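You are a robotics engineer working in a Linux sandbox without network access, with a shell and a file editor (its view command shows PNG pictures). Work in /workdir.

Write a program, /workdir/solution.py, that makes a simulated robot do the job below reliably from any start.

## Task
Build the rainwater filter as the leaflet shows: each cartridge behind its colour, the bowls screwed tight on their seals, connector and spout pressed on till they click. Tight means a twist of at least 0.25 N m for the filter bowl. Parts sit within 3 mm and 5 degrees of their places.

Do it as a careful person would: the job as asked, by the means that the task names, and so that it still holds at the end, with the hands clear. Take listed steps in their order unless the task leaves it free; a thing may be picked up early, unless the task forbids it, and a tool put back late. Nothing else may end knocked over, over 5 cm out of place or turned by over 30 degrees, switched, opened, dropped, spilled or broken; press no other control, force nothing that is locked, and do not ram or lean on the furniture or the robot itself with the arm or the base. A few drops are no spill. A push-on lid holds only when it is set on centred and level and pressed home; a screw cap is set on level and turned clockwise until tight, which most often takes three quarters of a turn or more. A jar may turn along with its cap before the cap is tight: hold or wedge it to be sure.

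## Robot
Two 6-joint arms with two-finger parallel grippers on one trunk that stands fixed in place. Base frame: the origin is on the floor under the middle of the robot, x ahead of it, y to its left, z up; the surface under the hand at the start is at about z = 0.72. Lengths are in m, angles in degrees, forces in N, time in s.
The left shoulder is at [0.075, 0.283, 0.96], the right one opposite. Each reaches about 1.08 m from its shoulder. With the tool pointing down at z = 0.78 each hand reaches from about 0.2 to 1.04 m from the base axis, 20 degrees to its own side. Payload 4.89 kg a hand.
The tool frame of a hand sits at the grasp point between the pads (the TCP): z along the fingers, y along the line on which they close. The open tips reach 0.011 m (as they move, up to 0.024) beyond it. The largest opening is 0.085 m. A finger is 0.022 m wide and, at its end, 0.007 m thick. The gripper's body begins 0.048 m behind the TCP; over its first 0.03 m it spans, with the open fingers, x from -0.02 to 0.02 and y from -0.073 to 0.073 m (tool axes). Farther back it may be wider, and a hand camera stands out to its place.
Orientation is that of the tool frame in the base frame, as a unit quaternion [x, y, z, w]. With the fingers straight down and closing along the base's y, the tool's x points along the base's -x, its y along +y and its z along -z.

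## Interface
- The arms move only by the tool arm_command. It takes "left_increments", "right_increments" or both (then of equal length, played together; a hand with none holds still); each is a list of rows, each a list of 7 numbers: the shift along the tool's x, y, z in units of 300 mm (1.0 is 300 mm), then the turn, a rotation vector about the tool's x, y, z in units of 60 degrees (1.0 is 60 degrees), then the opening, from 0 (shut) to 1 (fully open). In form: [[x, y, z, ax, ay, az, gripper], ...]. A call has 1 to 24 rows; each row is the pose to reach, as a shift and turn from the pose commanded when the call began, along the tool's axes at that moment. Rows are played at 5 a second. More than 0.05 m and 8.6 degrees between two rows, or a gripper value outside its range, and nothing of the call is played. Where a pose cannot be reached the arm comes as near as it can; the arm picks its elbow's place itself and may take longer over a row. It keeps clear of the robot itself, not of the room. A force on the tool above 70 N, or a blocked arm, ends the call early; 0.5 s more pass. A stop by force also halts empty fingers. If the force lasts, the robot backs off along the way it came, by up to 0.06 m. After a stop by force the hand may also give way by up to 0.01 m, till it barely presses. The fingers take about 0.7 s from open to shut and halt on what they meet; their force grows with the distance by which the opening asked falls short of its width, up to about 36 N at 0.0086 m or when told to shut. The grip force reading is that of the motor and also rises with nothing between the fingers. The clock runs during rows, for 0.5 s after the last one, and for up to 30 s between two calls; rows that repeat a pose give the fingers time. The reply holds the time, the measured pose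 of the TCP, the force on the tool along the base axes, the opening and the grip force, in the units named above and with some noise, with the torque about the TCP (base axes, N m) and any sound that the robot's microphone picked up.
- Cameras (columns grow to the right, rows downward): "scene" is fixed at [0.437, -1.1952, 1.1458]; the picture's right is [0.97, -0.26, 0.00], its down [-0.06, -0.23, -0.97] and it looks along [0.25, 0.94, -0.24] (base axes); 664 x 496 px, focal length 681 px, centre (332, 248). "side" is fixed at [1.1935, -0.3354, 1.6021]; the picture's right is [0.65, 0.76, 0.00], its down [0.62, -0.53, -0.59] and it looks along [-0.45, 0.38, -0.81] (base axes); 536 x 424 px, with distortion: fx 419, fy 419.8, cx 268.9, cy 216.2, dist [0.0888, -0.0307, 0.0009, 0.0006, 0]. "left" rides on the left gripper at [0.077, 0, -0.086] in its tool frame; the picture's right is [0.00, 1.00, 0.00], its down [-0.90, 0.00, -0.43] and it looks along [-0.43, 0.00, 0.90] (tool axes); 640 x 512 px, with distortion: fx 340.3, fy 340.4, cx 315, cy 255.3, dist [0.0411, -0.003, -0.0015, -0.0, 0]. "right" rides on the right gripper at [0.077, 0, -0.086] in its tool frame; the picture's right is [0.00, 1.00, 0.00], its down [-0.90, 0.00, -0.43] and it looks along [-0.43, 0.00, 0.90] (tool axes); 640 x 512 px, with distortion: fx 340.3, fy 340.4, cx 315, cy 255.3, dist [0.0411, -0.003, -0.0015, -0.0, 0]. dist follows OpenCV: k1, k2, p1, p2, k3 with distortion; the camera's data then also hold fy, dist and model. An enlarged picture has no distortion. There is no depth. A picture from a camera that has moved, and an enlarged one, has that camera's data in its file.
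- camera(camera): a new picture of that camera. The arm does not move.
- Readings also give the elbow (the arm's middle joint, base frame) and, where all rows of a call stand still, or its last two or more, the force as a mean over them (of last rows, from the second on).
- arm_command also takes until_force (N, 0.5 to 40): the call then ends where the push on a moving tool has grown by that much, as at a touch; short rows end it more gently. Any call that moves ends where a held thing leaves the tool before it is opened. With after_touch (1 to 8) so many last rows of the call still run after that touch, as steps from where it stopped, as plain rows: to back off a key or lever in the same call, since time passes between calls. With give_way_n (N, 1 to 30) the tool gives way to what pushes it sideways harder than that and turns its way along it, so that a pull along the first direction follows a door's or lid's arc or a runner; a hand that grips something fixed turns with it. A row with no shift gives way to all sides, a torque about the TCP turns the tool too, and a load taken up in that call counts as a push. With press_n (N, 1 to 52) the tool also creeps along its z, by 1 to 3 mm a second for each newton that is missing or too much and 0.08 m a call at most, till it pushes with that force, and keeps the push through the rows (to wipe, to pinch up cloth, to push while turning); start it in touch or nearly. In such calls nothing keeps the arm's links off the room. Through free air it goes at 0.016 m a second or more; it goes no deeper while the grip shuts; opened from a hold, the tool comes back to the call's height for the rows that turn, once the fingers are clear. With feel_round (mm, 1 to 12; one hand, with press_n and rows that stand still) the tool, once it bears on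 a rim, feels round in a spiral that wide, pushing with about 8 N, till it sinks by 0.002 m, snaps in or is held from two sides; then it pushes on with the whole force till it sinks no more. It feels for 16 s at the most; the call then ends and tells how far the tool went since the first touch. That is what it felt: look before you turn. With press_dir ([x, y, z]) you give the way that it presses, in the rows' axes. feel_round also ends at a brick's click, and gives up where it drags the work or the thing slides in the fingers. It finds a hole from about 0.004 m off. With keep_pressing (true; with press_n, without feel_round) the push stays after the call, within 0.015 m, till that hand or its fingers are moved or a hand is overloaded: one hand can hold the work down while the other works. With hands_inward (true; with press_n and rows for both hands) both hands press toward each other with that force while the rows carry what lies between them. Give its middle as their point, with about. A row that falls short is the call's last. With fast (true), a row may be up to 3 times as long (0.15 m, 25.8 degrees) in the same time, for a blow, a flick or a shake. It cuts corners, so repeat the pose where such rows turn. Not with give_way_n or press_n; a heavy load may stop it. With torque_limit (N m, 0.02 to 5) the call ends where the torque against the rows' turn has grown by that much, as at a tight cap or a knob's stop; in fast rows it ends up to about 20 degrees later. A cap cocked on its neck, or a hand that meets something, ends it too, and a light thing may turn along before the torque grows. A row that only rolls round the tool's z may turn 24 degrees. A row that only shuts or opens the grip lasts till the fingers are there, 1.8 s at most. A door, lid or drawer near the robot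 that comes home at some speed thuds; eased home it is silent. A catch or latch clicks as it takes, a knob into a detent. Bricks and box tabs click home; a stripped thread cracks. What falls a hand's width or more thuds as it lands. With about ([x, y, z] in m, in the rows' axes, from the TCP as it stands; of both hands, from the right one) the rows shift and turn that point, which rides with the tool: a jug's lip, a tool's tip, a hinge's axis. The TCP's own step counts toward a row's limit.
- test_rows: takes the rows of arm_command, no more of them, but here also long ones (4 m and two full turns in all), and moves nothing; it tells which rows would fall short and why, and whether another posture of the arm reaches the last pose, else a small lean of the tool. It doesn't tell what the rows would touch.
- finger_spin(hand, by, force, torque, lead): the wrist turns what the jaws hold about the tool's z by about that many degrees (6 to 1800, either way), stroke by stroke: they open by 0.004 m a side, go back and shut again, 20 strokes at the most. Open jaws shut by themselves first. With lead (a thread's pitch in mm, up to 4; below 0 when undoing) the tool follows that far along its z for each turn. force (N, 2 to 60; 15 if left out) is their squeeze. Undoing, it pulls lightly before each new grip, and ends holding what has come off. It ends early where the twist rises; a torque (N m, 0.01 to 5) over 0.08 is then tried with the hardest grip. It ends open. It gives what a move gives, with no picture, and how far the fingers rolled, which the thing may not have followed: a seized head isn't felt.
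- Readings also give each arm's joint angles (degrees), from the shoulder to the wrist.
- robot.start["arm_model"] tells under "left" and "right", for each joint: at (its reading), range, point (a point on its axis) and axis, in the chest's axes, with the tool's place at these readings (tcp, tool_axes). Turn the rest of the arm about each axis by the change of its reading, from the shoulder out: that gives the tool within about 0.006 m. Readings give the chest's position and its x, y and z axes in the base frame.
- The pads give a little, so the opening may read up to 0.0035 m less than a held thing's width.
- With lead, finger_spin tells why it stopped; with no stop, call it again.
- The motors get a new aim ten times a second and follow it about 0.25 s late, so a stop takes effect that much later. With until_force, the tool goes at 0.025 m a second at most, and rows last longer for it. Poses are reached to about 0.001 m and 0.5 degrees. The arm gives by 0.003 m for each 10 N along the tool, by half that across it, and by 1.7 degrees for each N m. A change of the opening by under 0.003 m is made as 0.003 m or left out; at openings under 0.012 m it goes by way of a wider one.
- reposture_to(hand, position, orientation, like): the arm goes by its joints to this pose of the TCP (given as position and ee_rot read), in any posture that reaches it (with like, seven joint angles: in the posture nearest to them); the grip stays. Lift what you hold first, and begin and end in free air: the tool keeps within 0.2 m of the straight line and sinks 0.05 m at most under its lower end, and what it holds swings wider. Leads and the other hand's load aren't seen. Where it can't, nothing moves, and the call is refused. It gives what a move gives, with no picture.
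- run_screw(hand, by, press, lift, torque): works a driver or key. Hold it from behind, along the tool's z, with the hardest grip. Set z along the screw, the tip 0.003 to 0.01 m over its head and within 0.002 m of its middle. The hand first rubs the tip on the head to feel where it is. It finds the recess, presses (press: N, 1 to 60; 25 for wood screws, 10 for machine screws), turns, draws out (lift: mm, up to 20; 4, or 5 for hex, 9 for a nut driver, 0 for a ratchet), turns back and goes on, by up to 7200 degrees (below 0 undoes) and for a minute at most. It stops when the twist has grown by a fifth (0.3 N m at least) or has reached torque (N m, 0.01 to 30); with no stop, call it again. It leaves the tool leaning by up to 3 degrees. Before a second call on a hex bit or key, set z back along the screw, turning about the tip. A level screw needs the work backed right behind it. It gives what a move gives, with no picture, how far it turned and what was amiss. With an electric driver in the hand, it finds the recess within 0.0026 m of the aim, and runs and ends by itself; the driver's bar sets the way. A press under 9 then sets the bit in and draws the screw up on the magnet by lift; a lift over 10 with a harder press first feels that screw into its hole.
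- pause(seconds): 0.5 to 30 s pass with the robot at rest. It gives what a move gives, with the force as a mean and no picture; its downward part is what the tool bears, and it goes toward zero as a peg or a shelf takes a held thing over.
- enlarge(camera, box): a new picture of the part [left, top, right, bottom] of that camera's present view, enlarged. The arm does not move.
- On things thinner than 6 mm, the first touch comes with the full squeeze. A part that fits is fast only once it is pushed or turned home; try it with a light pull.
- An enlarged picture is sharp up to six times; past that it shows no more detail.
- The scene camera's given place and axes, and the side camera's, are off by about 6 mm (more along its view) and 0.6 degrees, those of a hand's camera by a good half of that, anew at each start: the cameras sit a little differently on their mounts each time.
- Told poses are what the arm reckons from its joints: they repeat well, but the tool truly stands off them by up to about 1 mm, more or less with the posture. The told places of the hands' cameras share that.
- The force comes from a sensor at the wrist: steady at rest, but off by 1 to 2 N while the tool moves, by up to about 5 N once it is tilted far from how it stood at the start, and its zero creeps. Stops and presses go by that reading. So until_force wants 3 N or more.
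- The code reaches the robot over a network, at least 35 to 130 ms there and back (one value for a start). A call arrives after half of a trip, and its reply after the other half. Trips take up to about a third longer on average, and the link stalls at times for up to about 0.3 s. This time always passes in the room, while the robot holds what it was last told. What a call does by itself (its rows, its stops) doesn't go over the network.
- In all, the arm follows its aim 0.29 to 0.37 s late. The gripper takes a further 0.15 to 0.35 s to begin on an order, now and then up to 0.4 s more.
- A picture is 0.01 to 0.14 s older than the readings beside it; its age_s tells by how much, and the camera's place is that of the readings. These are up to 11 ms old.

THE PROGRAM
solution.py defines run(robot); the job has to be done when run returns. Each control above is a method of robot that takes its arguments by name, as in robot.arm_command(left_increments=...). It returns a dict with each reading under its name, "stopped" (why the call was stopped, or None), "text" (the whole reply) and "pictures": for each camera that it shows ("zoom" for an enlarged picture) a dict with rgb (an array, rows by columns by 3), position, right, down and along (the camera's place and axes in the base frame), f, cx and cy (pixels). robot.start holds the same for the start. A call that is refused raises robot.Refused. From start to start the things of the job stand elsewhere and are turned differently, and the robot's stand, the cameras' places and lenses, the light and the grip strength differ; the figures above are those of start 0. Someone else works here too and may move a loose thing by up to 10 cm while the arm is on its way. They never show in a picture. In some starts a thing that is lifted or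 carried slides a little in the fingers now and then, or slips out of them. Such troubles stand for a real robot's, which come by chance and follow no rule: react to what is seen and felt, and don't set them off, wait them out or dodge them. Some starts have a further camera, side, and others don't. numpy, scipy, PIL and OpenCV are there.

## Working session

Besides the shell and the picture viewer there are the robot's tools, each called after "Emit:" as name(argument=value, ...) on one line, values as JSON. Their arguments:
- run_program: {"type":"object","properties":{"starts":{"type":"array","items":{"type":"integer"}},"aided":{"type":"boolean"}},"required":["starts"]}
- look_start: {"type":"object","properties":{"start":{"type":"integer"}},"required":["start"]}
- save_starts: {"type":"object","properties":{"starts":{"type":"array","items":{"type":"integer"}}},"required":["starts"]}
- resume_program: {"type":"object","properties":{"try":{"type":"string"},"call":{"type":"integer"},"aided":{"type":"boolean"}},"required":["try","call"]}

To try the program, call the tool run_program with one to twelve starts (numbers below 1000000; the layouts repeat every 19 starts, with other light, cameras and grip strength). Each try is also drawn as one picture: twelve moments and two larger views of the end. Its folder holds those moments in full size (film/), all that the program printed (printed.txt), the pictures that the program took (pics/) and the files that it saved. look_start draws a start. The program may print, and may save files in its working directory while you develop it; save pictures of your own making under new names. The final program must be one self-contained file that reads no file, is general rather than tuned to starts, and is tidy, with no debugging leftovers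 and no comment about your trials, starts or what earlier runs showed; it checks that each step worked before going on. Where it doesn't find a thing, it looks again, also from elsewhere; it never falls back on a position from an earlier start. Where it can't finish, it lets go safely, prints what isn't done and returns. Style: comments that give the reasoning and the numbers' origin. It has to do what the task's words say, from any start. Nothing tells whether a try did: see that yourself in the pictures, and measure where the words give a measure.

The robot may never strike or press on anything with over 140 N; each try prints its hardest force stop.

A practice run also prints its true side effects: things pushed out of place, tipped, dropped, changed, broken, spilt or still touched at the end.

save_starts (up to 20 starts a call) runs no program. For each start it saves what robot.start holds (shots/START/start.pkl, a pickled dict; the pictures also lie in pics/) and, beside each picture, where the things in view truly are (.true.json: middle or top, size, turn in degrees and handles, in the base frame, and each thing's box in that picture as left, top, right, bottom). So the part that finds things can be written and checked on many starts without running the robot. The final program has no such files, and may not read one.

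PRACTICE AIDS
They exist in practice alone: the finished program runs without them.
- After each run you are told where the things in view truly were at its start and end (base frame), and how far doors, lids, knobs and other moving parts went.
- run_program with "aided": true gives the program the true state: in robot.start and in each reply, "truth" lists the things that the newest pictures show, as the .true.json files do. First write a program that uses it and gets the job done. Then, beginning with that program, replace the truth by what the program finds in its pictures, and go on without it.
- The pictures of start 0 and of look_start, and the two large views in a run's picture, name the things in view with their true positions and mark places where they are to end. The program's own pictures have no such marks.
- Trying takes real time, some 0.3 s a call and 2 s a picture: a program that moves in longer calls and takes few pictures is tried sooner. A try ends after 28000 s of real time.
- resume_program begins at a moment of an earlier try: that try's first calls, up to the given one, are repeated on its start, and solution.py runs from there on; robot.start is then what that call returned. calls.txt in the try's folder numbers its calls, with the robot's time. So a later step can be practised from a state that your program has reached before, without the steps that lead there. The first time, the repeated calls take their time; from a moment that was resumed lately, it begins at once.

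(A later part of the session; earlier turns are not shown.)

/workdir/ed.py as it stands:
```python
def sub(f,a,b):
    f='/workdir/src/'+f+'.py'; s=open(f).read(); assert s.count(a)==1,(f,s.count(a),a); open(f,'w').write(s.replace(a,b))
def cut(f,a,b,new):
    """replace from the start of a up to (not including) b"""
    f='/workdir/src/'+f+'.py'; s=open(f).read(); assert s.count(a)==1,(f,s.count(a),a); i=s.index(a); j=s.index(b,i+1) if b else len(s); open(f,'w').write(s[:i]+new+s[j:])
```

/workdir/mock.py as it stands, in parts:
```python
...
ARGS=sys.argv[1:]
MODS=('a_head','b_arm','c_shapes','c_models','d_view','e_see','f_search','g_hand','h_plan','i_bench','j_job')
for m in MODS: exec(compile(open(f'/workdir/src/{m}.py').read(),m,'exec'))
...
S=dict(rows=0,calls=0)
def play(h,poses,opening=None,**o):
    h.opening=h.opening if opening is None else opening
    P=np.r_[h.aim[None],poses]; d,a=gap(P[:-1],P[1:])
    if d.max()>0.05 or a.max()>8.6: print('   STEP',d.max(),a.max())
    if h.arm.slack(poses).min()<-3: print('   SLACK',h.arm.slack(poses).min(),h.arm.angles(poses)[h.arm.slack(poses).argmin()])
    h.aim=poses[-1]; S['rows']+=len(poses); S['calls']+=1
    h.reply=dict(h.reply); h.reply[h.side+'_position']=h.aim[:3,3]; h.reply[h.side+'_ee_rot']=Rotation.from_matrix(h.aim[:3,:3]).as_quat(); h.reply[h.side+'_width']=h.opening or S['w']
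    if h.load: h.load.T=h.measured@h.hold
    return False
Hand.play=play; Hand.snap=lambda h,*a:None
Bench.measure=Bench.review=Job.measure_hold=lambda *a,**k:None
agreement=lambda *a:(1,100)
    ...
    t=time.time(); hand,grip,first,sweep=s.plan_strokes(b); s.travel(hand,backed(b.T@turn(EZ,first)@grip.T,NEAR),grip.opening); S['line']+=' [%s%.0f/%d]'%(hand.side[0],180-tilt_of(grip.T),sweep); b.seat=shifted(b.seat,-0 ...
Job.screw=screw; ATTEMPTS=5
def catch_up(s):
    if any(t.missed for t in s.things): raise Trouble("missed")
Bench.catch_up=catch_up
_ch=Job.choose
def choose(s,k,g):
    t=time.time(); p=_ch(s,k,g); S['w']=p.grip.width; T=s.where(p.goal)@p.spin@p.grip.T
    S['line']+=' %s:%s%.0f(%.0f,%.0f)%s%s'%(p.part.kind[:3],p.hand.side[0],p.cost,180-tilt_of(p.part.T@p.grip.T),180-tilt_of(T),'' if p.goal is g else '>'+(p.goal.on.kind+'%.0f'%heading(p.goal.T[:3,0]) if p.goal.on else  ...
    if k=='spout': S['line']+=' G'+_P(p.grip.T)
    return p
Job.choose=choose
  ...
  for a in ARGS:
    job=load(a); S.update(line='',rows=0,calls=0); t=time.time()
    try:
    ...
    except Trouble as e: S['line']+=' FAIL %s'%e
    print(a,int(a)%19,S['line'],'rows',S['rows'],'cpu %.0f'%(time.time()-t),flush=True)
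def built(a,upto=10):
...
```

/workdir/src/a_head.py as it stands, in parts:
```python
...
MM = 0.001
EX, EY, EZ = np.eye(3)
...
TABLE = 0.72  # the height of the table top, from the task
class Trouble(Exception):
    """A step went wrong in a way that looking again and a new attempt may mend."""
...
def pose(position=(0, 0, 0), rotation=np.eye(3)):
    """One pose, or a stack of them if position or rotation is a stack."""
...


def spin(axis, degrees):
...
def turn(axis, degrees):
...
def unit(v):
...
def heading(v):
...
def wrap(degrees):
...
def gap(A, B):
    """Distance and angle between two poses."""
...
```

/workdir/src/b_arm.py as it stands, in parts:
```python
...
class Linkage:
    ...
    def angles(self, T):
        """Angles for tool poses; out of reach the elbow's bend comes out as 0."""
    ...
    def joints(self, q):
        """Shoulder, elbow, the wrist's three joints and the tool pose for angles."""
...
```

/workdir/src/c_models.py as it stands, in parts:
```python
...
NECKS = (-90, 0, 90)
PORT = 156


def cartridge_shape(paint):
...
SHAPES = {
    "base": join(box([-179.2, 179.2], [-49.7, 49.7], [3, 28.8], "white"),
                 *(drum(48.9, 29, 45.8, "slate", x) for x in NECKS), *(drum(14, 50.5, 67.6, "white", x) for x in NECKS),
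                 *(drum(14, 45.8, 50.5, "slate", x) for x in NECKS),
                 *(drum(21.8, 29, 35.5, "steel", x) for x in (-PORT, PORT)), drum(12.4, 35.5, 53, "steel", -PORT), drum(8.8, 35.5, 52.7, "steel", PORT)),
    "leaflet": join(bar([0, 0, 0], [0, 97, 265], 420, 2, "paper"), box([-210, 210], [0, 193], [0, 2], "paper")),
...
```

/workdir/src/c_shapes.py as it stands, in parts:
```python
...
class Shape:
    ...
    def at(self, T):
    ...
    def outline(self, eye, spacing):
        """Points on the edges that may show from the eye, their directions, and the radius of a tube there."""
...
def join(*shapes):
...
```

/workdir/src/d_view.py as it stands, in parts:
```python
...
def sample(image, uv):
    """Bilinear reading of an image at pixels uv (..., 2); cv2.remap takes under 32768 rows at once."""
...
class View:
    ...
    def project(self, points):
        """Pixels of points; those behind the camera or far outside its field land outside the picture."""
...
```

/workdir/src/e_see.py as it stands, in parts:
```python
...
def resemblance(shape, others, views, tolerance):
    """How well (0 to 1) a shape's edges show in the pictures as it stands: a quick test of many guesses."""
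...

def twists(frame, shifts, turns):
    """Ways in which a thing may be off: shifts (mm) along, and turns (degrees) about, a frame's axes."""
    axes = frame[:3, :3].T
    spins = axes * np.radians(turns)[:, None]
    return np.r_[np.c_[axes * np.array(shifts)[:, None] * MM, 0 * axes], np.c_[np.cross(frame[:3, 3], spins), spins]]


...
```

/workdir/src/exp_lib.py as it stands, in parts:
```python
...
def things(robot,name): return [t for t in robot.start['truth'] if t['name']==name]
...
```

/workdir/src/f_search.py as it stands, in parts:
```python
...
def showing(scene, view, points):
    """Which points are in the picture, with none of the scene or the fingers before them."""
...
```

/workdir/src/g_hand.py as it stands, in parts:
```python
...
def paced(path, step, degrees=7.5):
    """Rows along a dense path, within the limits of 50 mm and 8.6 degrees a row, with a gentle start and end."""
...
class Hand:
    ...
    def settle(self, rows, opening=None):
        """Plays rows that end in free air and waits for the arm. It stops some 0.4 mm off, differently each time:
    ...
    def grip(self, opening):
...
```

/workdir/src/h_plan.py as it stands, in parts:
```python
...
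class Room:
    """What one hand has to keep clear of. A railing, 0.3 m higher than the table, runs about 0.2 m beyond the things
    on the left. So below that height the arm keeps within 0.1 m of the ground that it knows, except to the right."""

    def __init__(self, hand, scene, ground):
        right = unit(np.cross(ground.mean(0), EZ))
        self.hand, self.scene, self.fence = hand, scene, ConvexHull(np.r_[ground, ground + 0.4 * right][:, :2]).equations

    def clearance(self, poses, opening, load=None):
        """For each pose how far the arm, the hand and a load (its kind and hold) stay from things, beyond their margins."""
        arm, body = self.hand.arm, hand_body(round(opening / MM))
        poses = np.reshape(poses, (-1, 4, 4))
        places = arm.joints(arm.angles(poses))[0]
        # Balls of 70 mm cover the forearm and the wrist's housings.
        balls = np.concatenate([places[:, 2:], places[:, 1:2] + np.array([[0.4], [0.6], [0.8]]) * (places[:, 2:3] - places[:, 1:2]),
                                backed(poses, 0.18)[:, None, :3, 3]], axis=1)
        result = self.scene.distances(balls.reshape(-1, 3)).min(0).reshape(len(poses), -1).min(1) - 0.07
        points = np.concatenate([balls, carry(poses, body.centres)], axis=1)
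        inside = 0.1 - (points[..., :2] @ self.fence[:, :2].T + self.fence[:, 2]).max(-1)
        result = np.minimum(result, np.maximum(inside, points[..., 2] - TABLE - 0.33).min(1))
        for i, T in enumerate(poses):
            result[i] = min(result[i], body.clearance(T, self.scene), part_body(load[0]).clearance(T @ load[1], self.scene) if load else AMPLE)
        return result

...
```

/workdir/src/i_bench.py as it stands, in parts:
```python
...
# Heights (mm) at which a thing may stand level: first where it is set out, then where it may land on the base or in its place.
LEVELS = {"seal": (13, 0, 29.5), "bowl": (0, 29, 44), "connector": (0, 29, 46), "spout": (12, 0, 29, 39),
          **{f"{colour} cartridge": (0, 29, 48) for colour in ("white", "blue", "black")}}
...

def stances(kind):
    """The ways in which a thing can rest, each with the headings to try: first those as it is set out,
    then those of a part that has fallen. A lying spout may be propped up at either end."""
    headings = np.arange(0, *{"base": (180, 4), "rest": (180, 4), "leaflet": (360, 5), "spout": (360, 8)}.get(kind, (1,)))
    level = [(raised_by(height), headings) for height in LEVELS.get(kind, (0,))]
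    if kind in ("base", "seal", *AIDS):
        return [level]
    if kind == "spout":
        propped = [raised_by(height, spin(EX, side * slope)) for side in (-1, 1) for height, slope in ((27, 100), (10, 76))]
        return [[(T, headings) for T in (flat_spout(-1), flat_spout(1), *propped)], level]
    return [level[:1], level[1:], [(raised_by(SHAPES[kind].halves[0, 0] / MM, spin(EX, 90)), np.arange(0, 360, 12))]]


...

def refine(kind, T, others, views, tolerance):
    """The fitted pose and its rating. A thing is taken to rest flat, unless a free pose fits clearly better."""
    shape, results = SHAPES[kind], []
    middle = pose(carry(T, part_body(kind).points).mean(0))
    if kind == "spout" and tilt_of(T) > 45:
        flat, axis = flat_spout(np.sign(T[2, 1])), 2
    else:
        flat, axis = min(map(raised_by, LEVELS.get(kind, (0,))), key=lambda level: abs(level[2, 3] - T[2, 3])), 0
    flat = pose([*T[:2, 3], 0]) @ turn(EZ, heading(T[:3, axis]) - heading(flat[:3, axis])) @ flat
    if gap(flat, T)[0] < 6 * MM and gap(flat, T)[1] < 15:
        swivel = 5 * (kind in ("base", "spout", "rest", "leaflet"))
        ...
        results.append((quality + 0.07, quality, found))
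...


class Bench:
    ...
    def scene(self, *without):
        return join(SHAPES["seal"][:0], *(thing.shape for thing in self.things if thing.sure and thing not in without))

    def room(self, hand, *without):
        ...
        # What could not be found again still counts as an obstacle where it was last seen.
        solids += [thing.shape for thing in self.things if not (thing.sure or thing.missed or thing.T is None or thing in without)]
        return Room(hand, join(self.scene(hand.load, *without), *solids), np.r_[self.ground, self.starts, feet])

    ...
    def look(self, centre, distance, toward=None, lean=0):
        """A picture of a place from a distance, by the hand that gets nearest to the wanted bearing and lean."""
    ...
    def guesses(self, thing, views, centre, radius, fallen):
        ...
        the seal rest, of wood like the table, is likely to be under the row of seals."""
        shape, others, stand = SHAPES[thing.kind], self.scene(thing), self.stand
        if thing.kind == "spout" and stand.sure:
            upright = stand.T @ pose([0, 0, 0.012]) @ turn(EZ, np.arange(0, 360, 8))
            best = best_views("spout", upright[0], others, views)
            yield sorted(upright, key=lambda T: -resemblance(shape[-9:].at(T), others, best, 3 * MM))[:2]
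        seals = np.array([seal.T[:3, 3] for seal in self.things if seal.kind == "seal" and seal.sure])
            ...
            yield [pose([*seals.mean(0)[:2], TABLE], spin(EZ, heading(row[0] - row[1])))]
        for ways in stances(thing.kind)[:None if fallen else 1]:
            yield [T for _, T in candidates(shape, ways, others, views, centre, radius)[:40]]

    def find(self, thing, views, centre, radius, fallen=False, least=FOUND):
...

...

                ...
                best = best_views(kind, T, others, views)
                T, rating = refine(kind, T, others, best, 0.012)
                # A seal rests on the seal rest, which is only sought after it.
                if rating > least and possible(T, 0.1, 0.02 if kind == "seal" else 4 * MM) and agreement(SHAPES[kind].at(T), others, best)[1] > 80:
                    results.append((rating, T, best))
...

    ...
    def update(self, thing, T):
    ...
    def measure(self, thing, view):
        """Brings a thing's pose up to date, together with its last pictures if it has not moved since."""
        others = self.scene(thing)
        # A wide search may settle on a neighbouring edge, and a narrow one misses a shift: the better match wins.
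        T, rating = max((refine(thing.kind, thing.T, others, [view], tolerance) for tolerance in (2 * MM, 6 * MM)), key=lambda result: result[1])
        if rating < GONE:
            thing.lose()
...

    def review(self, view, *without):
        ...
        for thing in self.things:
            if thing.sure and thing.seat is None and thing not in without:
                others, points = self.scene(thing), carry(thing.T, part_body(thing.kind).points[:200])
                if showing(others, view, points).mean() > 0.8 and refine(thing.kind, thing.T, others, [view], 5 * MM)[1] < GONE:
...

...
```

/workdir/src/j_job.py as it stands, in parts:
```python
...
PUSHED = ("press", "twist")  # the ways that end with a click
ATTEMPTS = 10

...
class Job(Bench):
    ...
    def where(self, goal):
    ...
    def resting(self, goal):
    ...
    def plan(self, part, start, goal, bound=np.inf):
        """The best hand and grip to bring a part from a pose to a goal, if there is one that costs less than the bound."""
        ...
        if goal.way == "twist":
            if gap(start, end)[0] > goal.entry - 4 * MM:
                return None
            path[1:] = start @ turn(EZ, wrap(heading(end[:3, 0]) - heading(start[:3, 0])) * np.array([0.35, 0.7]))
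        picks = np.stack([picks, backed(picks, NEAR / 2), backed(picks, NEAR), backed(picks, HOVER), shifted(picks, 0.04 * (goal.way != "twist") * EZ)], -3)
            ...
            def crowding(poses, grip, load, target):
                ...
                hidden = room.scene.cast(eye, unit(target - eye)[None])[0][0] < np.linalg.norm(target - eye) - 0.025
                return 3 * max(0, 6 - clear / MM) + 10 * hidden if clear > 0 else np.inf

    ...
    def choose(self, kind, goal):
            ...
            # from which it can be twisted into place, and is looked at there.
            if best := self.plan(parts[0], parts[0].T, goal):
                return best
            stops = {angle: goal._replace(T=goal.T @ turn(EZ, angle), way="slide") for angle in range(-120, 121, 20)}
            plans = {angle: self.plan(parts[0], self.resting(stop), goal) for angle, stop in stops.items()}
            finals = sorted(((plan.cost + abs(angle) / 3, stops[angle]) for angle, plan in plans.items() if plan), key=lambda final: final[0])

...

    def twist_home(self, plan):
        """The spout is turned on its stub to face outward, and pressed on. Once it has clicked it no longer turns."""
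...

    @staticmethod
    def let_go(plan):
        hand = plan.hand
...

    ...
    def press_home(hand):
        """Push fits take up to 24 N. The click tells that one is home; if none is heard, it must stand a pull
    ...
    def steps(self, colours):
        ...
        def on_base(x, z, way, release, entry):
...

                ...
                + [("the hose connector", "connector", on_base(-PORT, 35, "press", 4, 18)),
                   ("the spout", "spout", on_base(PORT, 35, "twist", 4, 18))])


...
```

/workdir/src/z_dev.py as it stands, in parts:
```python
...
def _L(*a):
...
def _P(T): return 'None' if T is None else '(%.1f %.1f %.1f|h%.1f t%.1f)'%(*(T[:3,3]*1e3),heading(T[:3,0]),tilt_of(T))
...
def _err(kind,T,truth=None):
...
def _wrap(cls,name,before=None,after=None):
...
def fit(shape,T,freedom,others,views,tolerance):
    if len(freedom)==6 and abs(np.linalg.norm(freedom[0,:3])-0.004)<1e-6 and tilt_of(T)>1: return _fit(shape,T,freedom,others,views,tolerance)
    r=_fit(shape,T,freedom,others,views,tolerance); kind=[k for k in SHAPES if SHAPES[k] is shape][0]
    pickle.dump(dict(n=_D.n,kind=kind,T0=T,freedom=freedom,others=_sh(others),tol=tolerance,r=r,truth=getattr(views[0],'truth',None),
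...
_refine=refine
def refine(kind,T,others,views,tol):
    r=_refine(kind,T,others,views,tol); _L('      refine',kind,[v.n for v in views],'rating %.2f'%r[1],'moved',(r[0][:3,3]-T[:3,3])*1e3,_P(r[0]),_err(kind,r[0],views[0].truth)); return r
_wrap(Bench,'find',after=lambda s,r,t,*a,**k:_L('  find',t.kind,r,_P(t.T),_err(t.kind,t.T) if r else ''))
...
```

```bash
cd /workdir; cat > /tmp/e.py <<'E'
from ed import *
# heading of the spout
sub('e_see','''def twists(frame''','''def outlined(pipe, others, view):
    """How clearly both sides of a pipe lie on edges in a picture, whatever it mirrors and whatever is behind it."""
    points, tangents, radii = pipe.outline(view.eye, 2 * MM)
    offsets = radii[:, None, None] * [[-1], [1]] + np.array([-MM, MM])
    seen = sample(view.tones, view.project(points[:, None, None] + offsets[..., None] * unit(np.cross(tangents, points - view.eye))[:, None, None]))
    steps = np.minimum(np.linalg.norm(seen[:, :, 0] - seen[:, :, 1], axis=-1), 0.5)
    return np.sqrt(steps.prod(1))[showing(others, view, points)].sum() / len(points)


def twists(frame''')
sub('j_job','''            if best := self.plan(parts[0], parts[0].T, goal):
                return best
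''','''            if gap(parts[0].T, self.where(goal))[0] < goal.entry - 4 * MM:
                self.read_heading(parts[0], goal)
                if best := self.plan(parts[0], parts[0].T, goal):
                    return best
''')
sub('j_job','''            if gap(start, end)[0] > goal.entry - 4 * MM:
                return None
''','')
sub('j_job','''(plan.cost + abs(angle) / 3, stops[angle])''','''(plan.cost + 15 * bool(angle) + abs(angle) / 4, stops[angle])''')
cut('j_job','''    def twist_home(self, plan):''','''    @staticmethod
    def let_go''','''    def read_heading(self, spout, goal):
        """Finds the way that the spout faces on its outlet, from two sides, to about a degree."""
        shape, turns, scores = SHAPES["spout"], turn(EZ, np.arange(-75, 75, 0.5)), 0
        for aside in (-35, 35):
            view = self.look(spout.middle, 0.2, heading(spout.middle) + aside)
            self.measure(self.base, view)
            others, T = self.scene(spout), pose(self.resting(goal)[:3, 3], spin(EZ, heading(spout.T[:3, 0])))
            T = fit(shape[:STEM], T, twists(T, (1.5, 1.5, 0.7), (0, 0, 0)), others, [view], 3 * MM)[0]
            scores = scores + np.array([outlined(shape[STEM + 1:].at(T @ turned), others, view) for turned in turns])
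        spout.T, spout.views = T @ turns[np.argmax(scores)], []

    def twist_home(self, plan):
        """The spout is turned on its stub to face outward. It lags by up to a sixth of the angle, and once it has
        clicked it no longer turns: so after more than a slight twist it is looked at again before it is pressed on."""
        part, hand, end = plan.part, plan.hand, self.where(plan.goal)
        angle = wrap(heading(end[:3, 0]) - heading(plan.origin[:3, 0]))
        hand.settle(paced(pose(part.T[:3, 3]) @ turn(EZ, np.linspace(0, angle, 200)) @ pose(-part.T[:3, 3]) @ hand.aim, 0.01, 3))
        ready = abs(angle) < 6
        part.clicked = ready and self.press_home(hand)
        part.T = end if part.clicked else self.resting(plan.goal)
        self.let_go(plan)
        if ready and not part.clicked:
            self.shunned.append(part.T @ plan.grip.T)
            raise Trouble("it does not click")

''')
sub('c_models','''PORT = 156
''','''PORT = 156
STEM = 5  # the spout's first so many solids are its socket and stem, which are round; the rest are its arch
''')
sub('j_job','on_base(PORT, 35, "twist", 4, 18)','on_base(PORT, 35, "twist", 1.5, 18)')
sub('j_job','ATTEMPTS = 10','ATTEMPTS = 15  # moves and retries for one part; a spout in a tight spot takes five moves')
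sub('i_bench','"spout": (12, 0, 29, 39)','"spout": (12, 0, 29, 36.5)')
sub('i_bench','resemblance(shape[-9:].at(T)','resemblance(shape[STEM:].at(T)')
sub('j_job','''return 3 * max(0, 6 - clear / MM) + 10 * hidden if''','''return 3 * max(0, 6 - clear / MM) + hidden * (60 if load and goal.way in ("slide", "press") else 10) if''')
# hidden is not gone
sub('i_bench','''        others = self.scene(thing)
        # A wide''','''        others = self.scene(thing)
        if agreement(thing.shape, others, [view])[1] < 6:  # it is hidden, so this picture tells nothing
            return
        # A wide''')
# the base is sought together with what sits on it
sub('i_bench','''def stances(kind):
    """The ways in which a thing can rest, each with the headings to try: first those as it is set out,
    then those of a part that has fallen. A lying spout may be propped up at either end."""
    headings = np.arange(0, *{"base": (180, 4), "rest": (180, 4), "leaflet": (360, 5), "spout": (360, 8)}.get(kind, (1,)))
''','''def stances(kind, facing):
    """The ways in which a thing can rest, each with the headings to try: first those as it is set out,
    then those of a part that has fallen. A lying spout may be propped up at either end. The two ends
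    of the base look alike, so it is taken to face the way nearest to that in which it faced before."""
    half, step = {"base": (90, 4), "rest": (90, 4), "leaflet": (180, 5), "spout": (180, 8)}.get(kind, (1, 2))
    headings = facing + np.arange(-half, half, step)
''')
sub('i_bench','''def refine(kind, T, others, views, tolerance):
    """The fitted pose and its rating. A thing is taken to rest flat, unless a free pose fits clearly better."""
    shape, results = SHAPES[kind], []
''','''def refine(kind, T, others, views, tolerance, shape=None):
    """The fitted pose and its rating. A thing is taken to rest flat, unless a free pose fits clearly better."""
    shape, results = shape or SHAPES[kind], []
''')
sub('i_bench','''        return join(SHAPES["seal"][:0], *(thing.shape for thing in self.things if thing.sure and thing not in without))
''','''        known = (thing for thing in self.things if (thing if thing.seat is None else self.base).sure and thing not in without)
        return join(SHAPES["seal"][:0], *(thing.shape for thing in known))

    def laden(self, thing):
        """A thing's shape in its own frame; that of the base includes what sits on it."""
        return join(SHAPES[thing.kind], *(SHAPES[part.kind].at(part.seat) for part in self.things if part.seat is not None and thing is self.base))
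''')
sub('i_bench','''        solids += [thing.shape for thing in self.things if not (thing.sure or thing.missed or thing.T is None or thing in without)]
''','''        solids += [self.laden(thing).at(thing.T) for thing in self.things
                   if not (thing.sure or thing.missed or thing.T is None or thing in without)]
''')
sub('i_bench','''        shape, others, stand = SHAPES[thing.kind], self.scene(thing), self.stand
''','''        shape, others, stand = self.laden(thing), self.scene(thing), self.stand
''')
sub('i_bench','''stances(thing.kind)[:None''','''stances(thing.kind, 0 if thing.T is None else heading(thing.T[:3, 0]))[:None''')
sub('i_bench','''refine(kind, T, others, best, 0.012)''','''refine(kind, T, others, best, 0.012, self.laden(thing))''')
sub('i_bench','''agreement(SHAPES[kind].at(T), others, best)[1] > 80''','''agreement(self.laden(thing).at(T), others, best)[1] > 80''')
sub('i_bench','''            if thing.sure and thing.seat is None and thing not in without:
''','''            if thing.sure and thing.seat is None and thing not in without:
''')
# fence
sub('h_plan','''    """What one hand has to keep clear of. A railing, 0.3 m higher than the table, runs about 0.2 m beyond the things
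    on the left. So below that height the arm keeps within 0.1 m of the ground that it knows, except to the right."""
''','''    """What one hand has to keep clear of. A railing, 0.3 m higher than the table, runs 0.15 m or more beyond the things
    on the left, with a tall post on it beside the table. So the arm's joints keep within 0.09 m of the ground that it
    knows, except to the right, and except over the railing's height where it is drawn in to its shoulder."""
''')
sub('h_plan','''        inside = 0.1 - (points[..., :2] @ self.fence[:, :2].T + self.fence[:, 2]).max(-1)
        result = np.minimum(result, np.maximum(inside, points[..., 2] - TABLE - 0.33).min(1))
''','''        inside = 0.09 - (points[..., :2] @ self.fence[:, :2].T + self.fence[:, 2]).max(-1)
        drawn_in = np.minimum(points[..., 2] - TABLE - 0.33, 0.45 - np.linalg.norm((points - arm.foot)[..., :2], axis=-1))
        result = np.minimum(result, np.maximum(inside, drawn_in).min(1))
''')
sub('z_dev','''def refine(kind,T,others,views,tol):
    r=_refine(kind,T,others,views,tol);''','''def refine(kind,T,others,views,tol,*a):
    r=_refine(kind,T,others,views,tol,*a);''')
sub('z_dev','kind=[k for k in SHAPES if SHAPES[k] is shape][0]',"kind=([k for k in SHAPES if SHAPES[k] is shape]+['spout' if len(shape)==STEM else 'base'])[0]")
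sub('z_dev','''_wrap(Job,'poke\'''','''_wrap(Job,'read_heading',after=lambda s,r,p,g:_L('  HEADING',_P(p.T),_err('spout',p.T)))
_wrap(Job,'poke\'''')
E
PYTHONPATH=. python3 /tmp/e.py; sed -i 's/^Bench.measure=Bench.review=/Job.read_heading=Bench.measure=Bench.review=/' mock.py
python3 - <<'E'
s=open('/workdir/mock.py').read()
s=s.replace("    h.aim=poses[-1]; S['rows']","    if h.side=='left':\n        J=h.arm.joints(h.arm.angles(poses))[0][:,2]; J=J[(J[:,0]>0.52)&(J[:,0]<0.85)]; S['y']=max(S.get('y',0),J[:,1].max(initial=0))\n    h.aim=poses[-1]; S['rows']")
s=s.replace("S.update(line='',rows=0,calls=0); t=time.time()","S.update(line='',rows=0,calls=0,y=0); t=time.time()").replace("'rows',S['rows'],","'rows',S['rows'],'maxy %.2f'%S['y'],")
s=s.replace("    if k=='spout': S['line']+=' G'+_P(p.grip.T)\n","")
s=s.replace("def catch_up(s):\n","def catch_up(s):\n    if not s.things[-1].sure and s.things[-1].T is not None and not s.things[-1].missed: s.things[-1].sure=True\n").replace('ATTEMPTS=5','ATTEMPTS=7')
open('/workdir/mock.py','w').write(s)
E
(timeout 570 python3 mock.py 190 191 192 193 195 197 199 201 203 205 > /tmp/o1.txt 2>&1 & timeout 570 python3 mock.py 194 196 198 202 204 207 208 206 > /tmp/o2.txt 2>&1; wait); cat /tmp/o1.txt /tmp/o2.txt
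```

```text
white cartridge: there is no clear way
white cartridge: there is no clear way
white cartridge: there is no clear way
white cartridge: there is no clear way
white cartridge: there is no clear way
white cartridge: there is no clear way
white cartridge: there is no clear way
190 0  sea:r38(0,0) sea:r38(0,0) sea:r38(0,0) whi:l35(8,8) whi:l20(8,8) whi:l20(8,8) whi:l20(8,8) whi:l20(8,8) whi:l20(8,8) whi:l20(8,8) FAIL the white cartridge could not be fitted rows 245 maxy 0.00 cpu 5
black cartridge: there is no clear way
black cartridge: there is no clear way
black cartridge: there is no clear way
black cartridge: there is no clear way
black cartridge: there is no clear way
black cartridge: there is no clear way
black cartridge: there is no clear way
191 1  sea:r39(0,0) sea:r37(0,0) sea:r38(0,0) bla:l16(0,0) bla:l1(0,0) bla:l1(0,0) bla:l1(0,0) bla:l1(0,0) bla:l1(0,0) bla:l1(0,0) FAIL the black cartridge could not be fitted rows 272 maxy 0.00 cpu 4
192 2  sea:l29(0,0) sea:l37(0,0) sea:l38(0,0) whi:l1(0,0) blu:l34(8,8) bla:l0(0,0) bow:l11(0,0) [l0/330] bow:l15(0,0) [l0/330] bow:l49(8,8) [l0/330] con:l9(0,0) spo:l157(8,8)>base0 spo:l121(45,45) rows 1094 maxy 0.61 cpu 9
black cartridge: there is no clear way
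black cartridge: there is no clear way
black cartridge: there is no clear way
black cartridge: there is no clear way
black cartridge: there is no clear way
black cartridge: there is no clear way
black cartridge: there is no clear way
193 3  sea:r42(0,0) sea:r38(0,0) sea:r37(0,0) bla:l15(0,0) bla:l0(0,0) bla:l0(0,0) bla:l0(0,0) bla:l0(0,0) bla:l0(0,0) bla:l0(0,0) FAIL the black cartridge could not be fitted rows 271 maxy 0.00 cpu 4
white cartridge: there is no clear way
white cartridge: there is no clear way
white cartridge: there is no clear way
white cartridge: there is no clear way
white cartridge: there is no clear way
white cartridge: there is no clear way
white cartridge: there is no clear way
195 5  sea:r38(0,0) sea:r38(0,0) sea:r38(0,0) whi:l15(0,0) whi:l0(0,0) whi:l0(0,0) whi:l0(0,0) whi:l0(0,0) whi:l0(0,0) whi:l0(0,0) FAIL the white cartridge could not be fitted rows 262 maxy 0.00 cpu 6
white cartridge: there is no clear way
white cartridge: there is no clear way
white cartridge: there is no clear way
white cartridge: there is no clear way
white cartridge: there is no clear way
white cartridge: there is no clear way
white cartridge: there is no clear way
197 7  sea:r32(0,0) sea:r38(0,0) sea:r38(0,0) bla:r20(8,8) blu:r19(0,0) whi:l16(0,0) whi:l1(0,0) whi:l1(0,0) whi:l1(0,0) whi:l1(0,0) whi:l1(0,0) whi:l1(0,0) FAIL the white cartridge could not be fitted rows 405 maxy 0.00 cpu 5
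white cartridge: there is no clear way
white cartridge: there is no clear way
white cartridge: there is no clear way
white cartridge: there is no clear way
white cartridge: there is no clear way
white cartridge: there is no clear way
white cartridge: there is no clear way
199 9  sea:r38(0,0) sea:r38(0,0) sea:r37(0,0) whi:l16(0,0) whi:l1(0,0) whi:l1(0,0) whi:l1(0,0) whi:l1(0,0) whi:l1(0,0) whi:l1(0,0) FAIL the white cartridge could not be fitted rows 249 maxy 0.00 cpu 5
white cartridge: there is no clear way
white cartridge: there is no clear way
white cartridge: there is no clear way
white cartridge: there is no clear way
white cartridge: there is no clear way
white cartridge: there is no clear way
white cartridge: there is no clear way
201 11  sea:r43(0,0) sea:r38(0,0) sea:r38(0,0) whi:l16(0,0) whi:l1(0,0) whi:l1(0,0) whi:l1(0,0) whi:l1(0,0) whi:l1(0,0) whi:l1(0,0) FAIL the white cartridge could not be fitted rows 271 maxy 0.00 cpu 4
white cartridge: there is no clear way
white cartridge: there is no clear way
white cartridge: there is no clear way
white cartridge: there is no clear way
white cartridge: there is no clear way
white cartridge: there is no clear way
white cartridge: there is no clear way
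203 13  sea:r38(0,0) sea:r38(0,0) sea:r38(0,0) whi:l35(8,8) whi:l20(8,8) whi:l20(8,8) whi:l20(8,8) whi:l20(8,8) whi:l20(8,8) whi:l20(8,8) FAIL the white cartridge could not be fitted rows 257 maxy 0.00 cpu 5
spout: there is no clear way
spout: there is no clear way
spout: there is no clear way
spout: there is no clear way
spout: there is no clear way
spout: there is no clear way
205 15  sea:l53(0,0) sea:r52(0,0) sea:r37(0,0) bla:l15(0,0) blu:l2(0,0) whi:l0(0,0) bow:l11(0,0) [l0/330] bow:l11(0,0) [l0/330] bow:l23(0,0) [l0/330] con:r41(8,8) spo:r361(10,4)>set t45 spo:l310(39,55)>base0 t4 spo:l280(39,55)>base0 t4 spo:l280(39,55)>base0 t4 spo:l280(39,55)>base0 t4 spo:l280(39,55)>base0 t4 spo:l280(39,55)>base0 t4 FAIL the spout could not be fitted rows 1181 maxy 0.55 cpu 77
194 4  sea:l38(0,0) sea:l37(0,0) sea:l38(0,0) whi:l1(0,0) blu:l5(0,0) bla:l1(0,0) bow:l11(0,0) [l0/330] bow:l11(0,0) [l0/330] bow:l71(16,16) [l0/330] con:l10(0,0) spo:l337(5,4)>set t114 spo:l301(49,45)>base0 t4 spo:r121(35,35) rows 1249 maxy 0.63 cpu 126
white cartridge: there is no clear way
white cartridge: there is no clear way
white cartridge: there is no clear way
white cartridge: there is no clear way
white cartridge: there is no clear way
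white cartridge: there is no clear way
white cartridge: there is no clear way
196 6  sea:r37(0,0) sea:r38(0,0) sea:r37(0,0) whi:l36(8,8) whi:l21(8,8) whi:l21(8,8) whi:l21(8,8) whi:l21(8,8) whi:l21(8,8) whi:l21(8,8) FAIL the white cartridge could not be fitted rows 251 maxy 0.00 cpu 4
black cartridge: there is no clear way
black cartridge: there is no clear way
black cartridge: there is no clear way
black cartridge: there is no clear way
black cartridge: there is no clear way
black cartridge: there is no clear way
black cartridge: there is no clear way
198 8  sea:r45(0,0) sea:r38(0,0) sea:r38(0,0) bla:l16(0,0) bla:l1(0,0) bla:l1(0,0) bla:l1(0,0) bla:l1(0,0) bla:l1(0,0) bla:l1(0,0) FAIL the black cartridge could not be fitted rows 284 maxy 0.00 cpu 4
202 12  sea:l38(0,0) sea:l38(0,0) spo:l67(8,13)>set sea:l69(26,0) whi:l0(0,0) blu:l19(0,0) bla:l1(0,0) bow:l11(0,0) [l0/330] bow:l14(0,0) [l0/330] bow:l84(24,24) [l0/330] con:l24(0,0) spo:l289(4,4)>set t106 spo:l263(39,55)>base0 spo:l112(35,35) rows 1363 maxy 0.72 cpu 116
white cartridge: there is no clear way
white cartridge: there is no clear way
white cartridge: there is no clear way
white cartridge: there is no clear way
white cartridge: there is no clear way
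white cartridge: there is no clear way
white cartridge: there is no clear way
204 14  sea:r38(0,0) sea:r38(0,0) sea:r37(0,0) whi:l16(0,0) whi:l1(0,0) whi:l1(0,0) whi:l1(0,0) whi:l1(0,0) whi:l1(0,0) whi:l1(0,0) FAIL the white cartridge could not be fitted rows 266 maxy 0.00 cpu 4
black cartridge: there is no clear way
black cartridge: there is no clear way
black cartridge: there is no clear way
black cartridge: there is no clear way
black cartridge: there is no clear way
black cartridge: there is no clear way
black cartridge: there is no clear way
207 17  sea:r33(0,0) sea:r38(0,0) sea:r38(0,0) whi:r40(16,16) blu:r1(0,0) bla:l16(0,0) bla:l1(0,0) bla:l1(0,0) bla:l1(0,0) bla:l1(0,0) bla:l1(0,0) bla:l1(0,0) FAIL the black cartridge could not be fitted rows 416 maxy 0.00 cpu 4
208 18  sea:r30(0,0) sea:r27(0,0) sea:r26(0,0) bla:r21(8,8) blu:l16(0,0) whi:l1(0,0) bow:l51(16,16) [l8/126] bow:l11(0,0) [l0/330] bow:l28(0,0) [l0/330] con:r21(0,0) spo:r305(45,45)>base0 t3 spo:r155(45,45) rows 1183 maxy 0.54 cpu 9
black cartridge: there is no clear way
black cartridge: there is no clear way
black cartridge: there is no clear way
black cartridge: there is no clear way
black cartridge: there is no clear way
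black cartridge: there is no clear way
black cartridge: there is no clear way
206 16  sea:r37(0,0) sea:r38(0,0) sea:r37(0,0) bla:l16(0,0) bla:l1(0,0) bla:l1(0,0) bla:l1(0,0) bla:l1(0,0) bla:l1(0,0) bla:l1(0,0) FAIL the black cartridge could not be fitted rows 268 maxy 0.00 cpu 4
```

```bash
cd /workdir; ls; wc -l src/*.py; cat src/h_plan.py
```

```text
build.py
cal.pkl
cuts.pkl
e.py
e1.py
ed.py
last.sh
lg.sh
m1.py
m2.py
mock.py
mont.py
o1.txt
o2.txt
pics
replay.py
runs
sf.py
shots
solution.py
spouts.pkl
src
src_bak1
src_bak2
start0
summ.py
summ.txt
summ2.py
t1.py
t10.py
t11.py
t12.py
t13.py
t14.py
t15.py
t16.py
t17.py
t17b.py
t18.py
t19.py
t2.py
t20.py
t21.py
t22.py
t23.py
t24.py
t25.py
t26.py
t27.py
t3.py
t4.py
t5.py
t6.py
t7.py
t8.py
t9.py
t_cal.py
tint.pkl
v
   113 src/a_head.py
    67 src/b_arm.py
    64 src/c_models.py
   170 src/c_shapes.py
   142 src/collect.py
   137 src/d_view.py
    11 src/data.py
    75 src/dev.py
   142 src/e_see.py
    63 src/exp_lib.py
    82 src/f_search.py
   118 src/g_hand.py
   158 src/h_plan.py
   319 src/i_bench.py
   575 src/j_job.py
    31 src/tools.py
   109 src/z_dev.py
  2376 total


# ---------------------------------------------------------------------------------------------
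# Keeping clear
# ---------------------------------------------------------------------------------------------

AMPLE = 0.02  # clearances are not measured beyond this


class Body:
    """Points on something that moves, each with the margin that it needs, grouped in cells for a quick first check."""

    def __init__(self, points, margins):
        cells, index = np.unique(np.round(points / 0.025), axis=0, return_inverse=True)
        self.points, self.margins, self.centres, self.index = points, margins, cells * 0.025, index.ravel()

    def clearance(self, T, scene, bare=False):
        close = scene.distances(carry(T, self.centres)) < 0.03 + AMPLE  # half a cell's diagonal and the largest margin
        near = close.any(0)[self.index]
        distances = scene[close.any(1)].distances(carry(T, self.points[near])) - (0 if bare else self.margins[near])
        return distances.min(initial=AMPLE)


@functools.cache
def hand_body(millimetres):
    """The gripper at an opening, with its camera. The fingertips may come to 0.5 mm of things, its back to 8 mm."""
    shape = join(gripper_shape(millimetres * MM), box([30, 104], [-20, 20], [-122, -97], "hand"), box([68, 104], [-20, 20], [-97, -76], "hand"))
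    fine, coarse = shape.skin(4 * MM), shape.skin(9 * MM)
    points = np.r_[fine[fine[:, 2] > -0.015], coarse[coarse[:, 2] <= -0.015]]
    return Body(points, np.interp((tip_reach(millimetres * MM) - points[:, 2]) / MM, [0, 20, 70, 120], [0.5, 1.5, 4, 8]) * MM)


@functools.cache
def part_body(kind):
    points = SHAPES[kind].skin(6 * MM)
    return Body(points, np.full(len(points), MM))


class Room:
    """What one hand has to keep clear of. A railing, 0.3 m higher than the table, runs 0.15 m or more beyond the things
    on the left, with a tall post on it beside the table. So the arm's joints keep within 0.09 m of the ground that it
    knows, except to the right, and except over the railing's height where it is drawn in to its shoulder."""

    def __init__(self, hand, scene, ground):
        right = unit(np.cross(ground.mean(0), EZ))
        self.hand, self.scene, self.fence = hand, scene, ConvexHull(np.r_[ground, ground + 0.4 * right][:, :2]).equations

    def clearance(self, poses, opening, load=None):
        """For each pose how far the arm, the hand and a load (its kind and hold) stay from things, beyond their margins."""
        arm, body = self.hand.arm, hand_body(round(opening / MM))
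        poses = np.reshape(poses, (-1, 4, 4))
        places = arm.joints(arm.angles(poses))[0]
        # Balls of 70 mm cover the forearm and the wrist's housings.
        balls = np.concatenate([places[:, 2:], places[:, 1:2] + np.array([[0.4], [0.6], [0.8]]) * (places[:, 2:3] - places[:, 1:2]),
                                backed(poses, 0.18)[:, None, :3, 3]], axis=1)
        result = self.scene.distances(balls.reshape(-1, 3)).min(0).reshape(len(poses), -1).min(1) - 0.07
        points = np.concatenate([balls, carry(poses, body.centres)], axis=1)
        inside = 0.09 - (points[..., :2] @ self.fence[:, :2].T + self.fence[:, 2]).max(-1)
        drawn_in = np.minimum(points[..., 2] - TABLE - 0.33, 0.45 - np.linalg.norm((points - arm.foot)[..., :2], axis=-1))
        result = np.minimum(result, np.maximum(inside, drawn_in).min(1))
        for i, T in enumerate(poses):
            result[i] = min(result[i], body.clearance(T, self.scene), part_body(load[0]).clearance(T @ load[1], self.scene) if load else AMPLE)
        return result

    def raised(self, T, height):
        """The pose at no less than this height if it can be, moved toward or away from the shoulder as far as reach demands."""
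        outward = unit((T[:3, 3] - self.hand.arm.foot) * [1, 1, 0])
        shifts = np.array(sorted(np.arange(-0.2, 0.1, 0.01), key=abs))[:, None] * outward + max(0, height - T[2, 3]) * EZ
        poses = shifted(T, shifts)
        return next(iter(poses[(self.hand.arm.slack(poses) > 2) & (height > T[2, 3])]), T)

    def route(self, goal, opening, load=None):
        """The lowest clear way, as legs: up, across by the joints (which keeps within their ranges) and down."""
        arm, start = self.hand.arm, self.hand.aim

        def across(A, B):
            a, b = arm.angles(A), arm.angles(B)
            path = arm.joints(a + np.linspace(0, 1, 900)[:, None] * (b - a))[1]
            return np.r_[A[None], path[1:-1], B[None]]

        ends = self.clearance([start, goal], opening, load) - MM
        # An empty hand passes over the tallest part (133 mm) in case one has been moved; a load stays low in case it slips.
        lowest = TABLE + 0.18 * (not load and gap(start, goal)[0] > 0.15)
        for detour, height in itertools.product((False, True), np.arange(lowest, TABLE + 0.5, 0.04)):
            A, B = self.raised(start, height), self.raised(goal, height)
            stops = [A, self.raised(ready_pose(arm), height), B] if detour else [A, B]
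            legs = [straight(start, A), *map(across, stops, stops[1:]), straight(B, goal)]
            samples = [paced(leg, 0.015, 5) for leg in legs]
            # The arm cuts corners, so it needs room; near its ends, and straight over them, the way may be tight.
            slopes = np.repeat([0.02, *[0.12] * (len(legs) - 2), 0.02], [len(leg) for leg in samples])
            samples = np.concatenate(samples)
            needed = np.minimum(0.75 * AMPLE, np.min([min(end, 0) + slopes * gap(T, samples)[0] for end, T in zip(ends, (start, goal))], axis=0))
            order = np.argsort(np.arange(len(samples)) % 7, kind="stable")  # a way that is blocked then fails early
            if arm.slack(samples).min() > min(0, arm.slack(start)) - 2 and all(
                    self.clearance(samples[i], opening, load)[0] >= needed[i] for i in order):
                return [leg for leg in legs if max(gap(leg[0], leg[-1]) / np.array([MM / 5, 0.1])) > 1] or legs[:1]
        raise Trouble("there is no clear way")


def ready_pose(arm):
    """Drawn in and high up before its own shoulder, an arm is out of the other's way."""
    return pose(arm.foot + [0.36, 0.03 * np.sign(arm.foot[1]), 0.19], pointing(0, 10))


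# ---------------------------------------------------------------------------------------------
# Ways to take hold of a part
# ---------------------------------------------------------------------------------------------

# The tool's pose in the part's frame; the fingers' distance on the part and before; how much deeper than planned
# they may go if nothing stops them; and a cost, on a scale of degrees.
Grip = namedtuple("Grip", "T width opening spare cost")
ROUND = np.arange(0, 360, 15)


def grips_at(place, width, opening, azimuths, leans, bites, cost=0):
    """Grips on a round piece that runs along the place's z. A bite is how far (mm) the tips reach past the place."""
    return [Grip(backed(place @ pose(rotation=pointing(azimuth, lean)), tip_reach(width * MM) - bite * MM),
                 width * MM, opening * MM, min(bites[0] - bite, 2.5) * MM, cost + 1.5 * (bites[0] - bite))
            for azimuth, lean, bite in itertools.product(azimuths, leans, bites)]


@functools.cache
def grips(kind):
    at = lambda height: pose([0, 0, height * MM])
    slight, steep = (0, 8, -8, 16, -16, 24, -24, 32, -32), (45, -45, -60, -75, -90)
    if kind == "seal":
        # By its wall, so that it stays round; flat pads on the curved wall stand 7 mm apart, 26.3 mm from its middle.
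        # The wall is low: a leaning pad has to reach deep, or one of its corners would miss it.
        return [grip for azimuth in ROUND for lean in slight[:7] for grip in
                grips_at(turn(EZ, azimuth) @ pose([0, 26.3 * MM, 2.3 * MM]), 7, 15, (0, 180), [lean], (4, 1.6)[:1 + (abs(lean) < 10)], 2 * abs(lean))]
    if kind == "bowl":
        return grips_at(at(107), 58, 72, ROUND, slight, (9,)) + grips_at(at(90), 56, 72, ROUND, steep, (9,), 10)
    if kind == "connector":
        # By the barb, with the tips just over the nut: that shoulder then takes the push, which friction would not.
        return grips_at(at(48), 12, 28, ROUND, slight, (6, 4, 2)) + grips_at(at(53.5), 12, 28, ROUND, steep + (55, -55), (7,), 20)
    if kind == "spout":
        # From above with the arch between the fingers, or from the side as it lies. The arch hides the socket from a
        # camera on its side. Grips on the arch or the socket only serve to pull it out of a tight spot.
        sides = [side + off for side in (90, 270) for off in (0, -12, 12, -24, 24)]
        arch = SHAPES["spout"].frames[-8:-1]
        return ([grip for height in (72, 78, 84) for azimuth in (0, 180) for grip in
                 grips_at(at(height), 9, 24, [azimuth], slight, (9,), azimuth / 12)]
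                + [grip for height in (42, 47, 53, 62, 72, 82, 92) for grip in
                   grips_at(at(height), 9, 22, sides, (35, 45, 55, 75, 90, *steep[1:]), (7, 4, 1.5), height / 10)]
                + [grip for height in (53, 72, 92) for grip in grips_at(at(height), 9, 15, sides, (90, -90), (4, 1.5), 20)]
                + grips_at(at(16), 22, 36, sides, (75, 90, -75, -90), (7, 4), 20)
                + [grip for place in arch for grip in grips_at(place, 11, 22, ROUND[::6], (90, -90), (5, 3.5), 30)])
    return grips_at(at(86), 39, 56, ROUND, slight, (13,)) + grips_at(at(75), 39, 56, ROUND, steep, (11,), 10)


@functools.cache
def sound(kind, index, pressed):
    """Whether the shut hand meets the part with its pads alone; for a push, also whether it catches on the
    part within 12 mm of sliding, as the pads hold 16 to 22 N only."""
    grip = grips(kind)[index]
    body = hand_body(round(grip.width / MM) + 2)
    return body.clearance(grip.T, SHAPES[kind], bare=True) > -0.3 * MM and (
        not pressed or body.clearance(shifted(grip.T, -0.012 * EZ), SHAPES[kind], bare=True) < -0.5 * MM)
```

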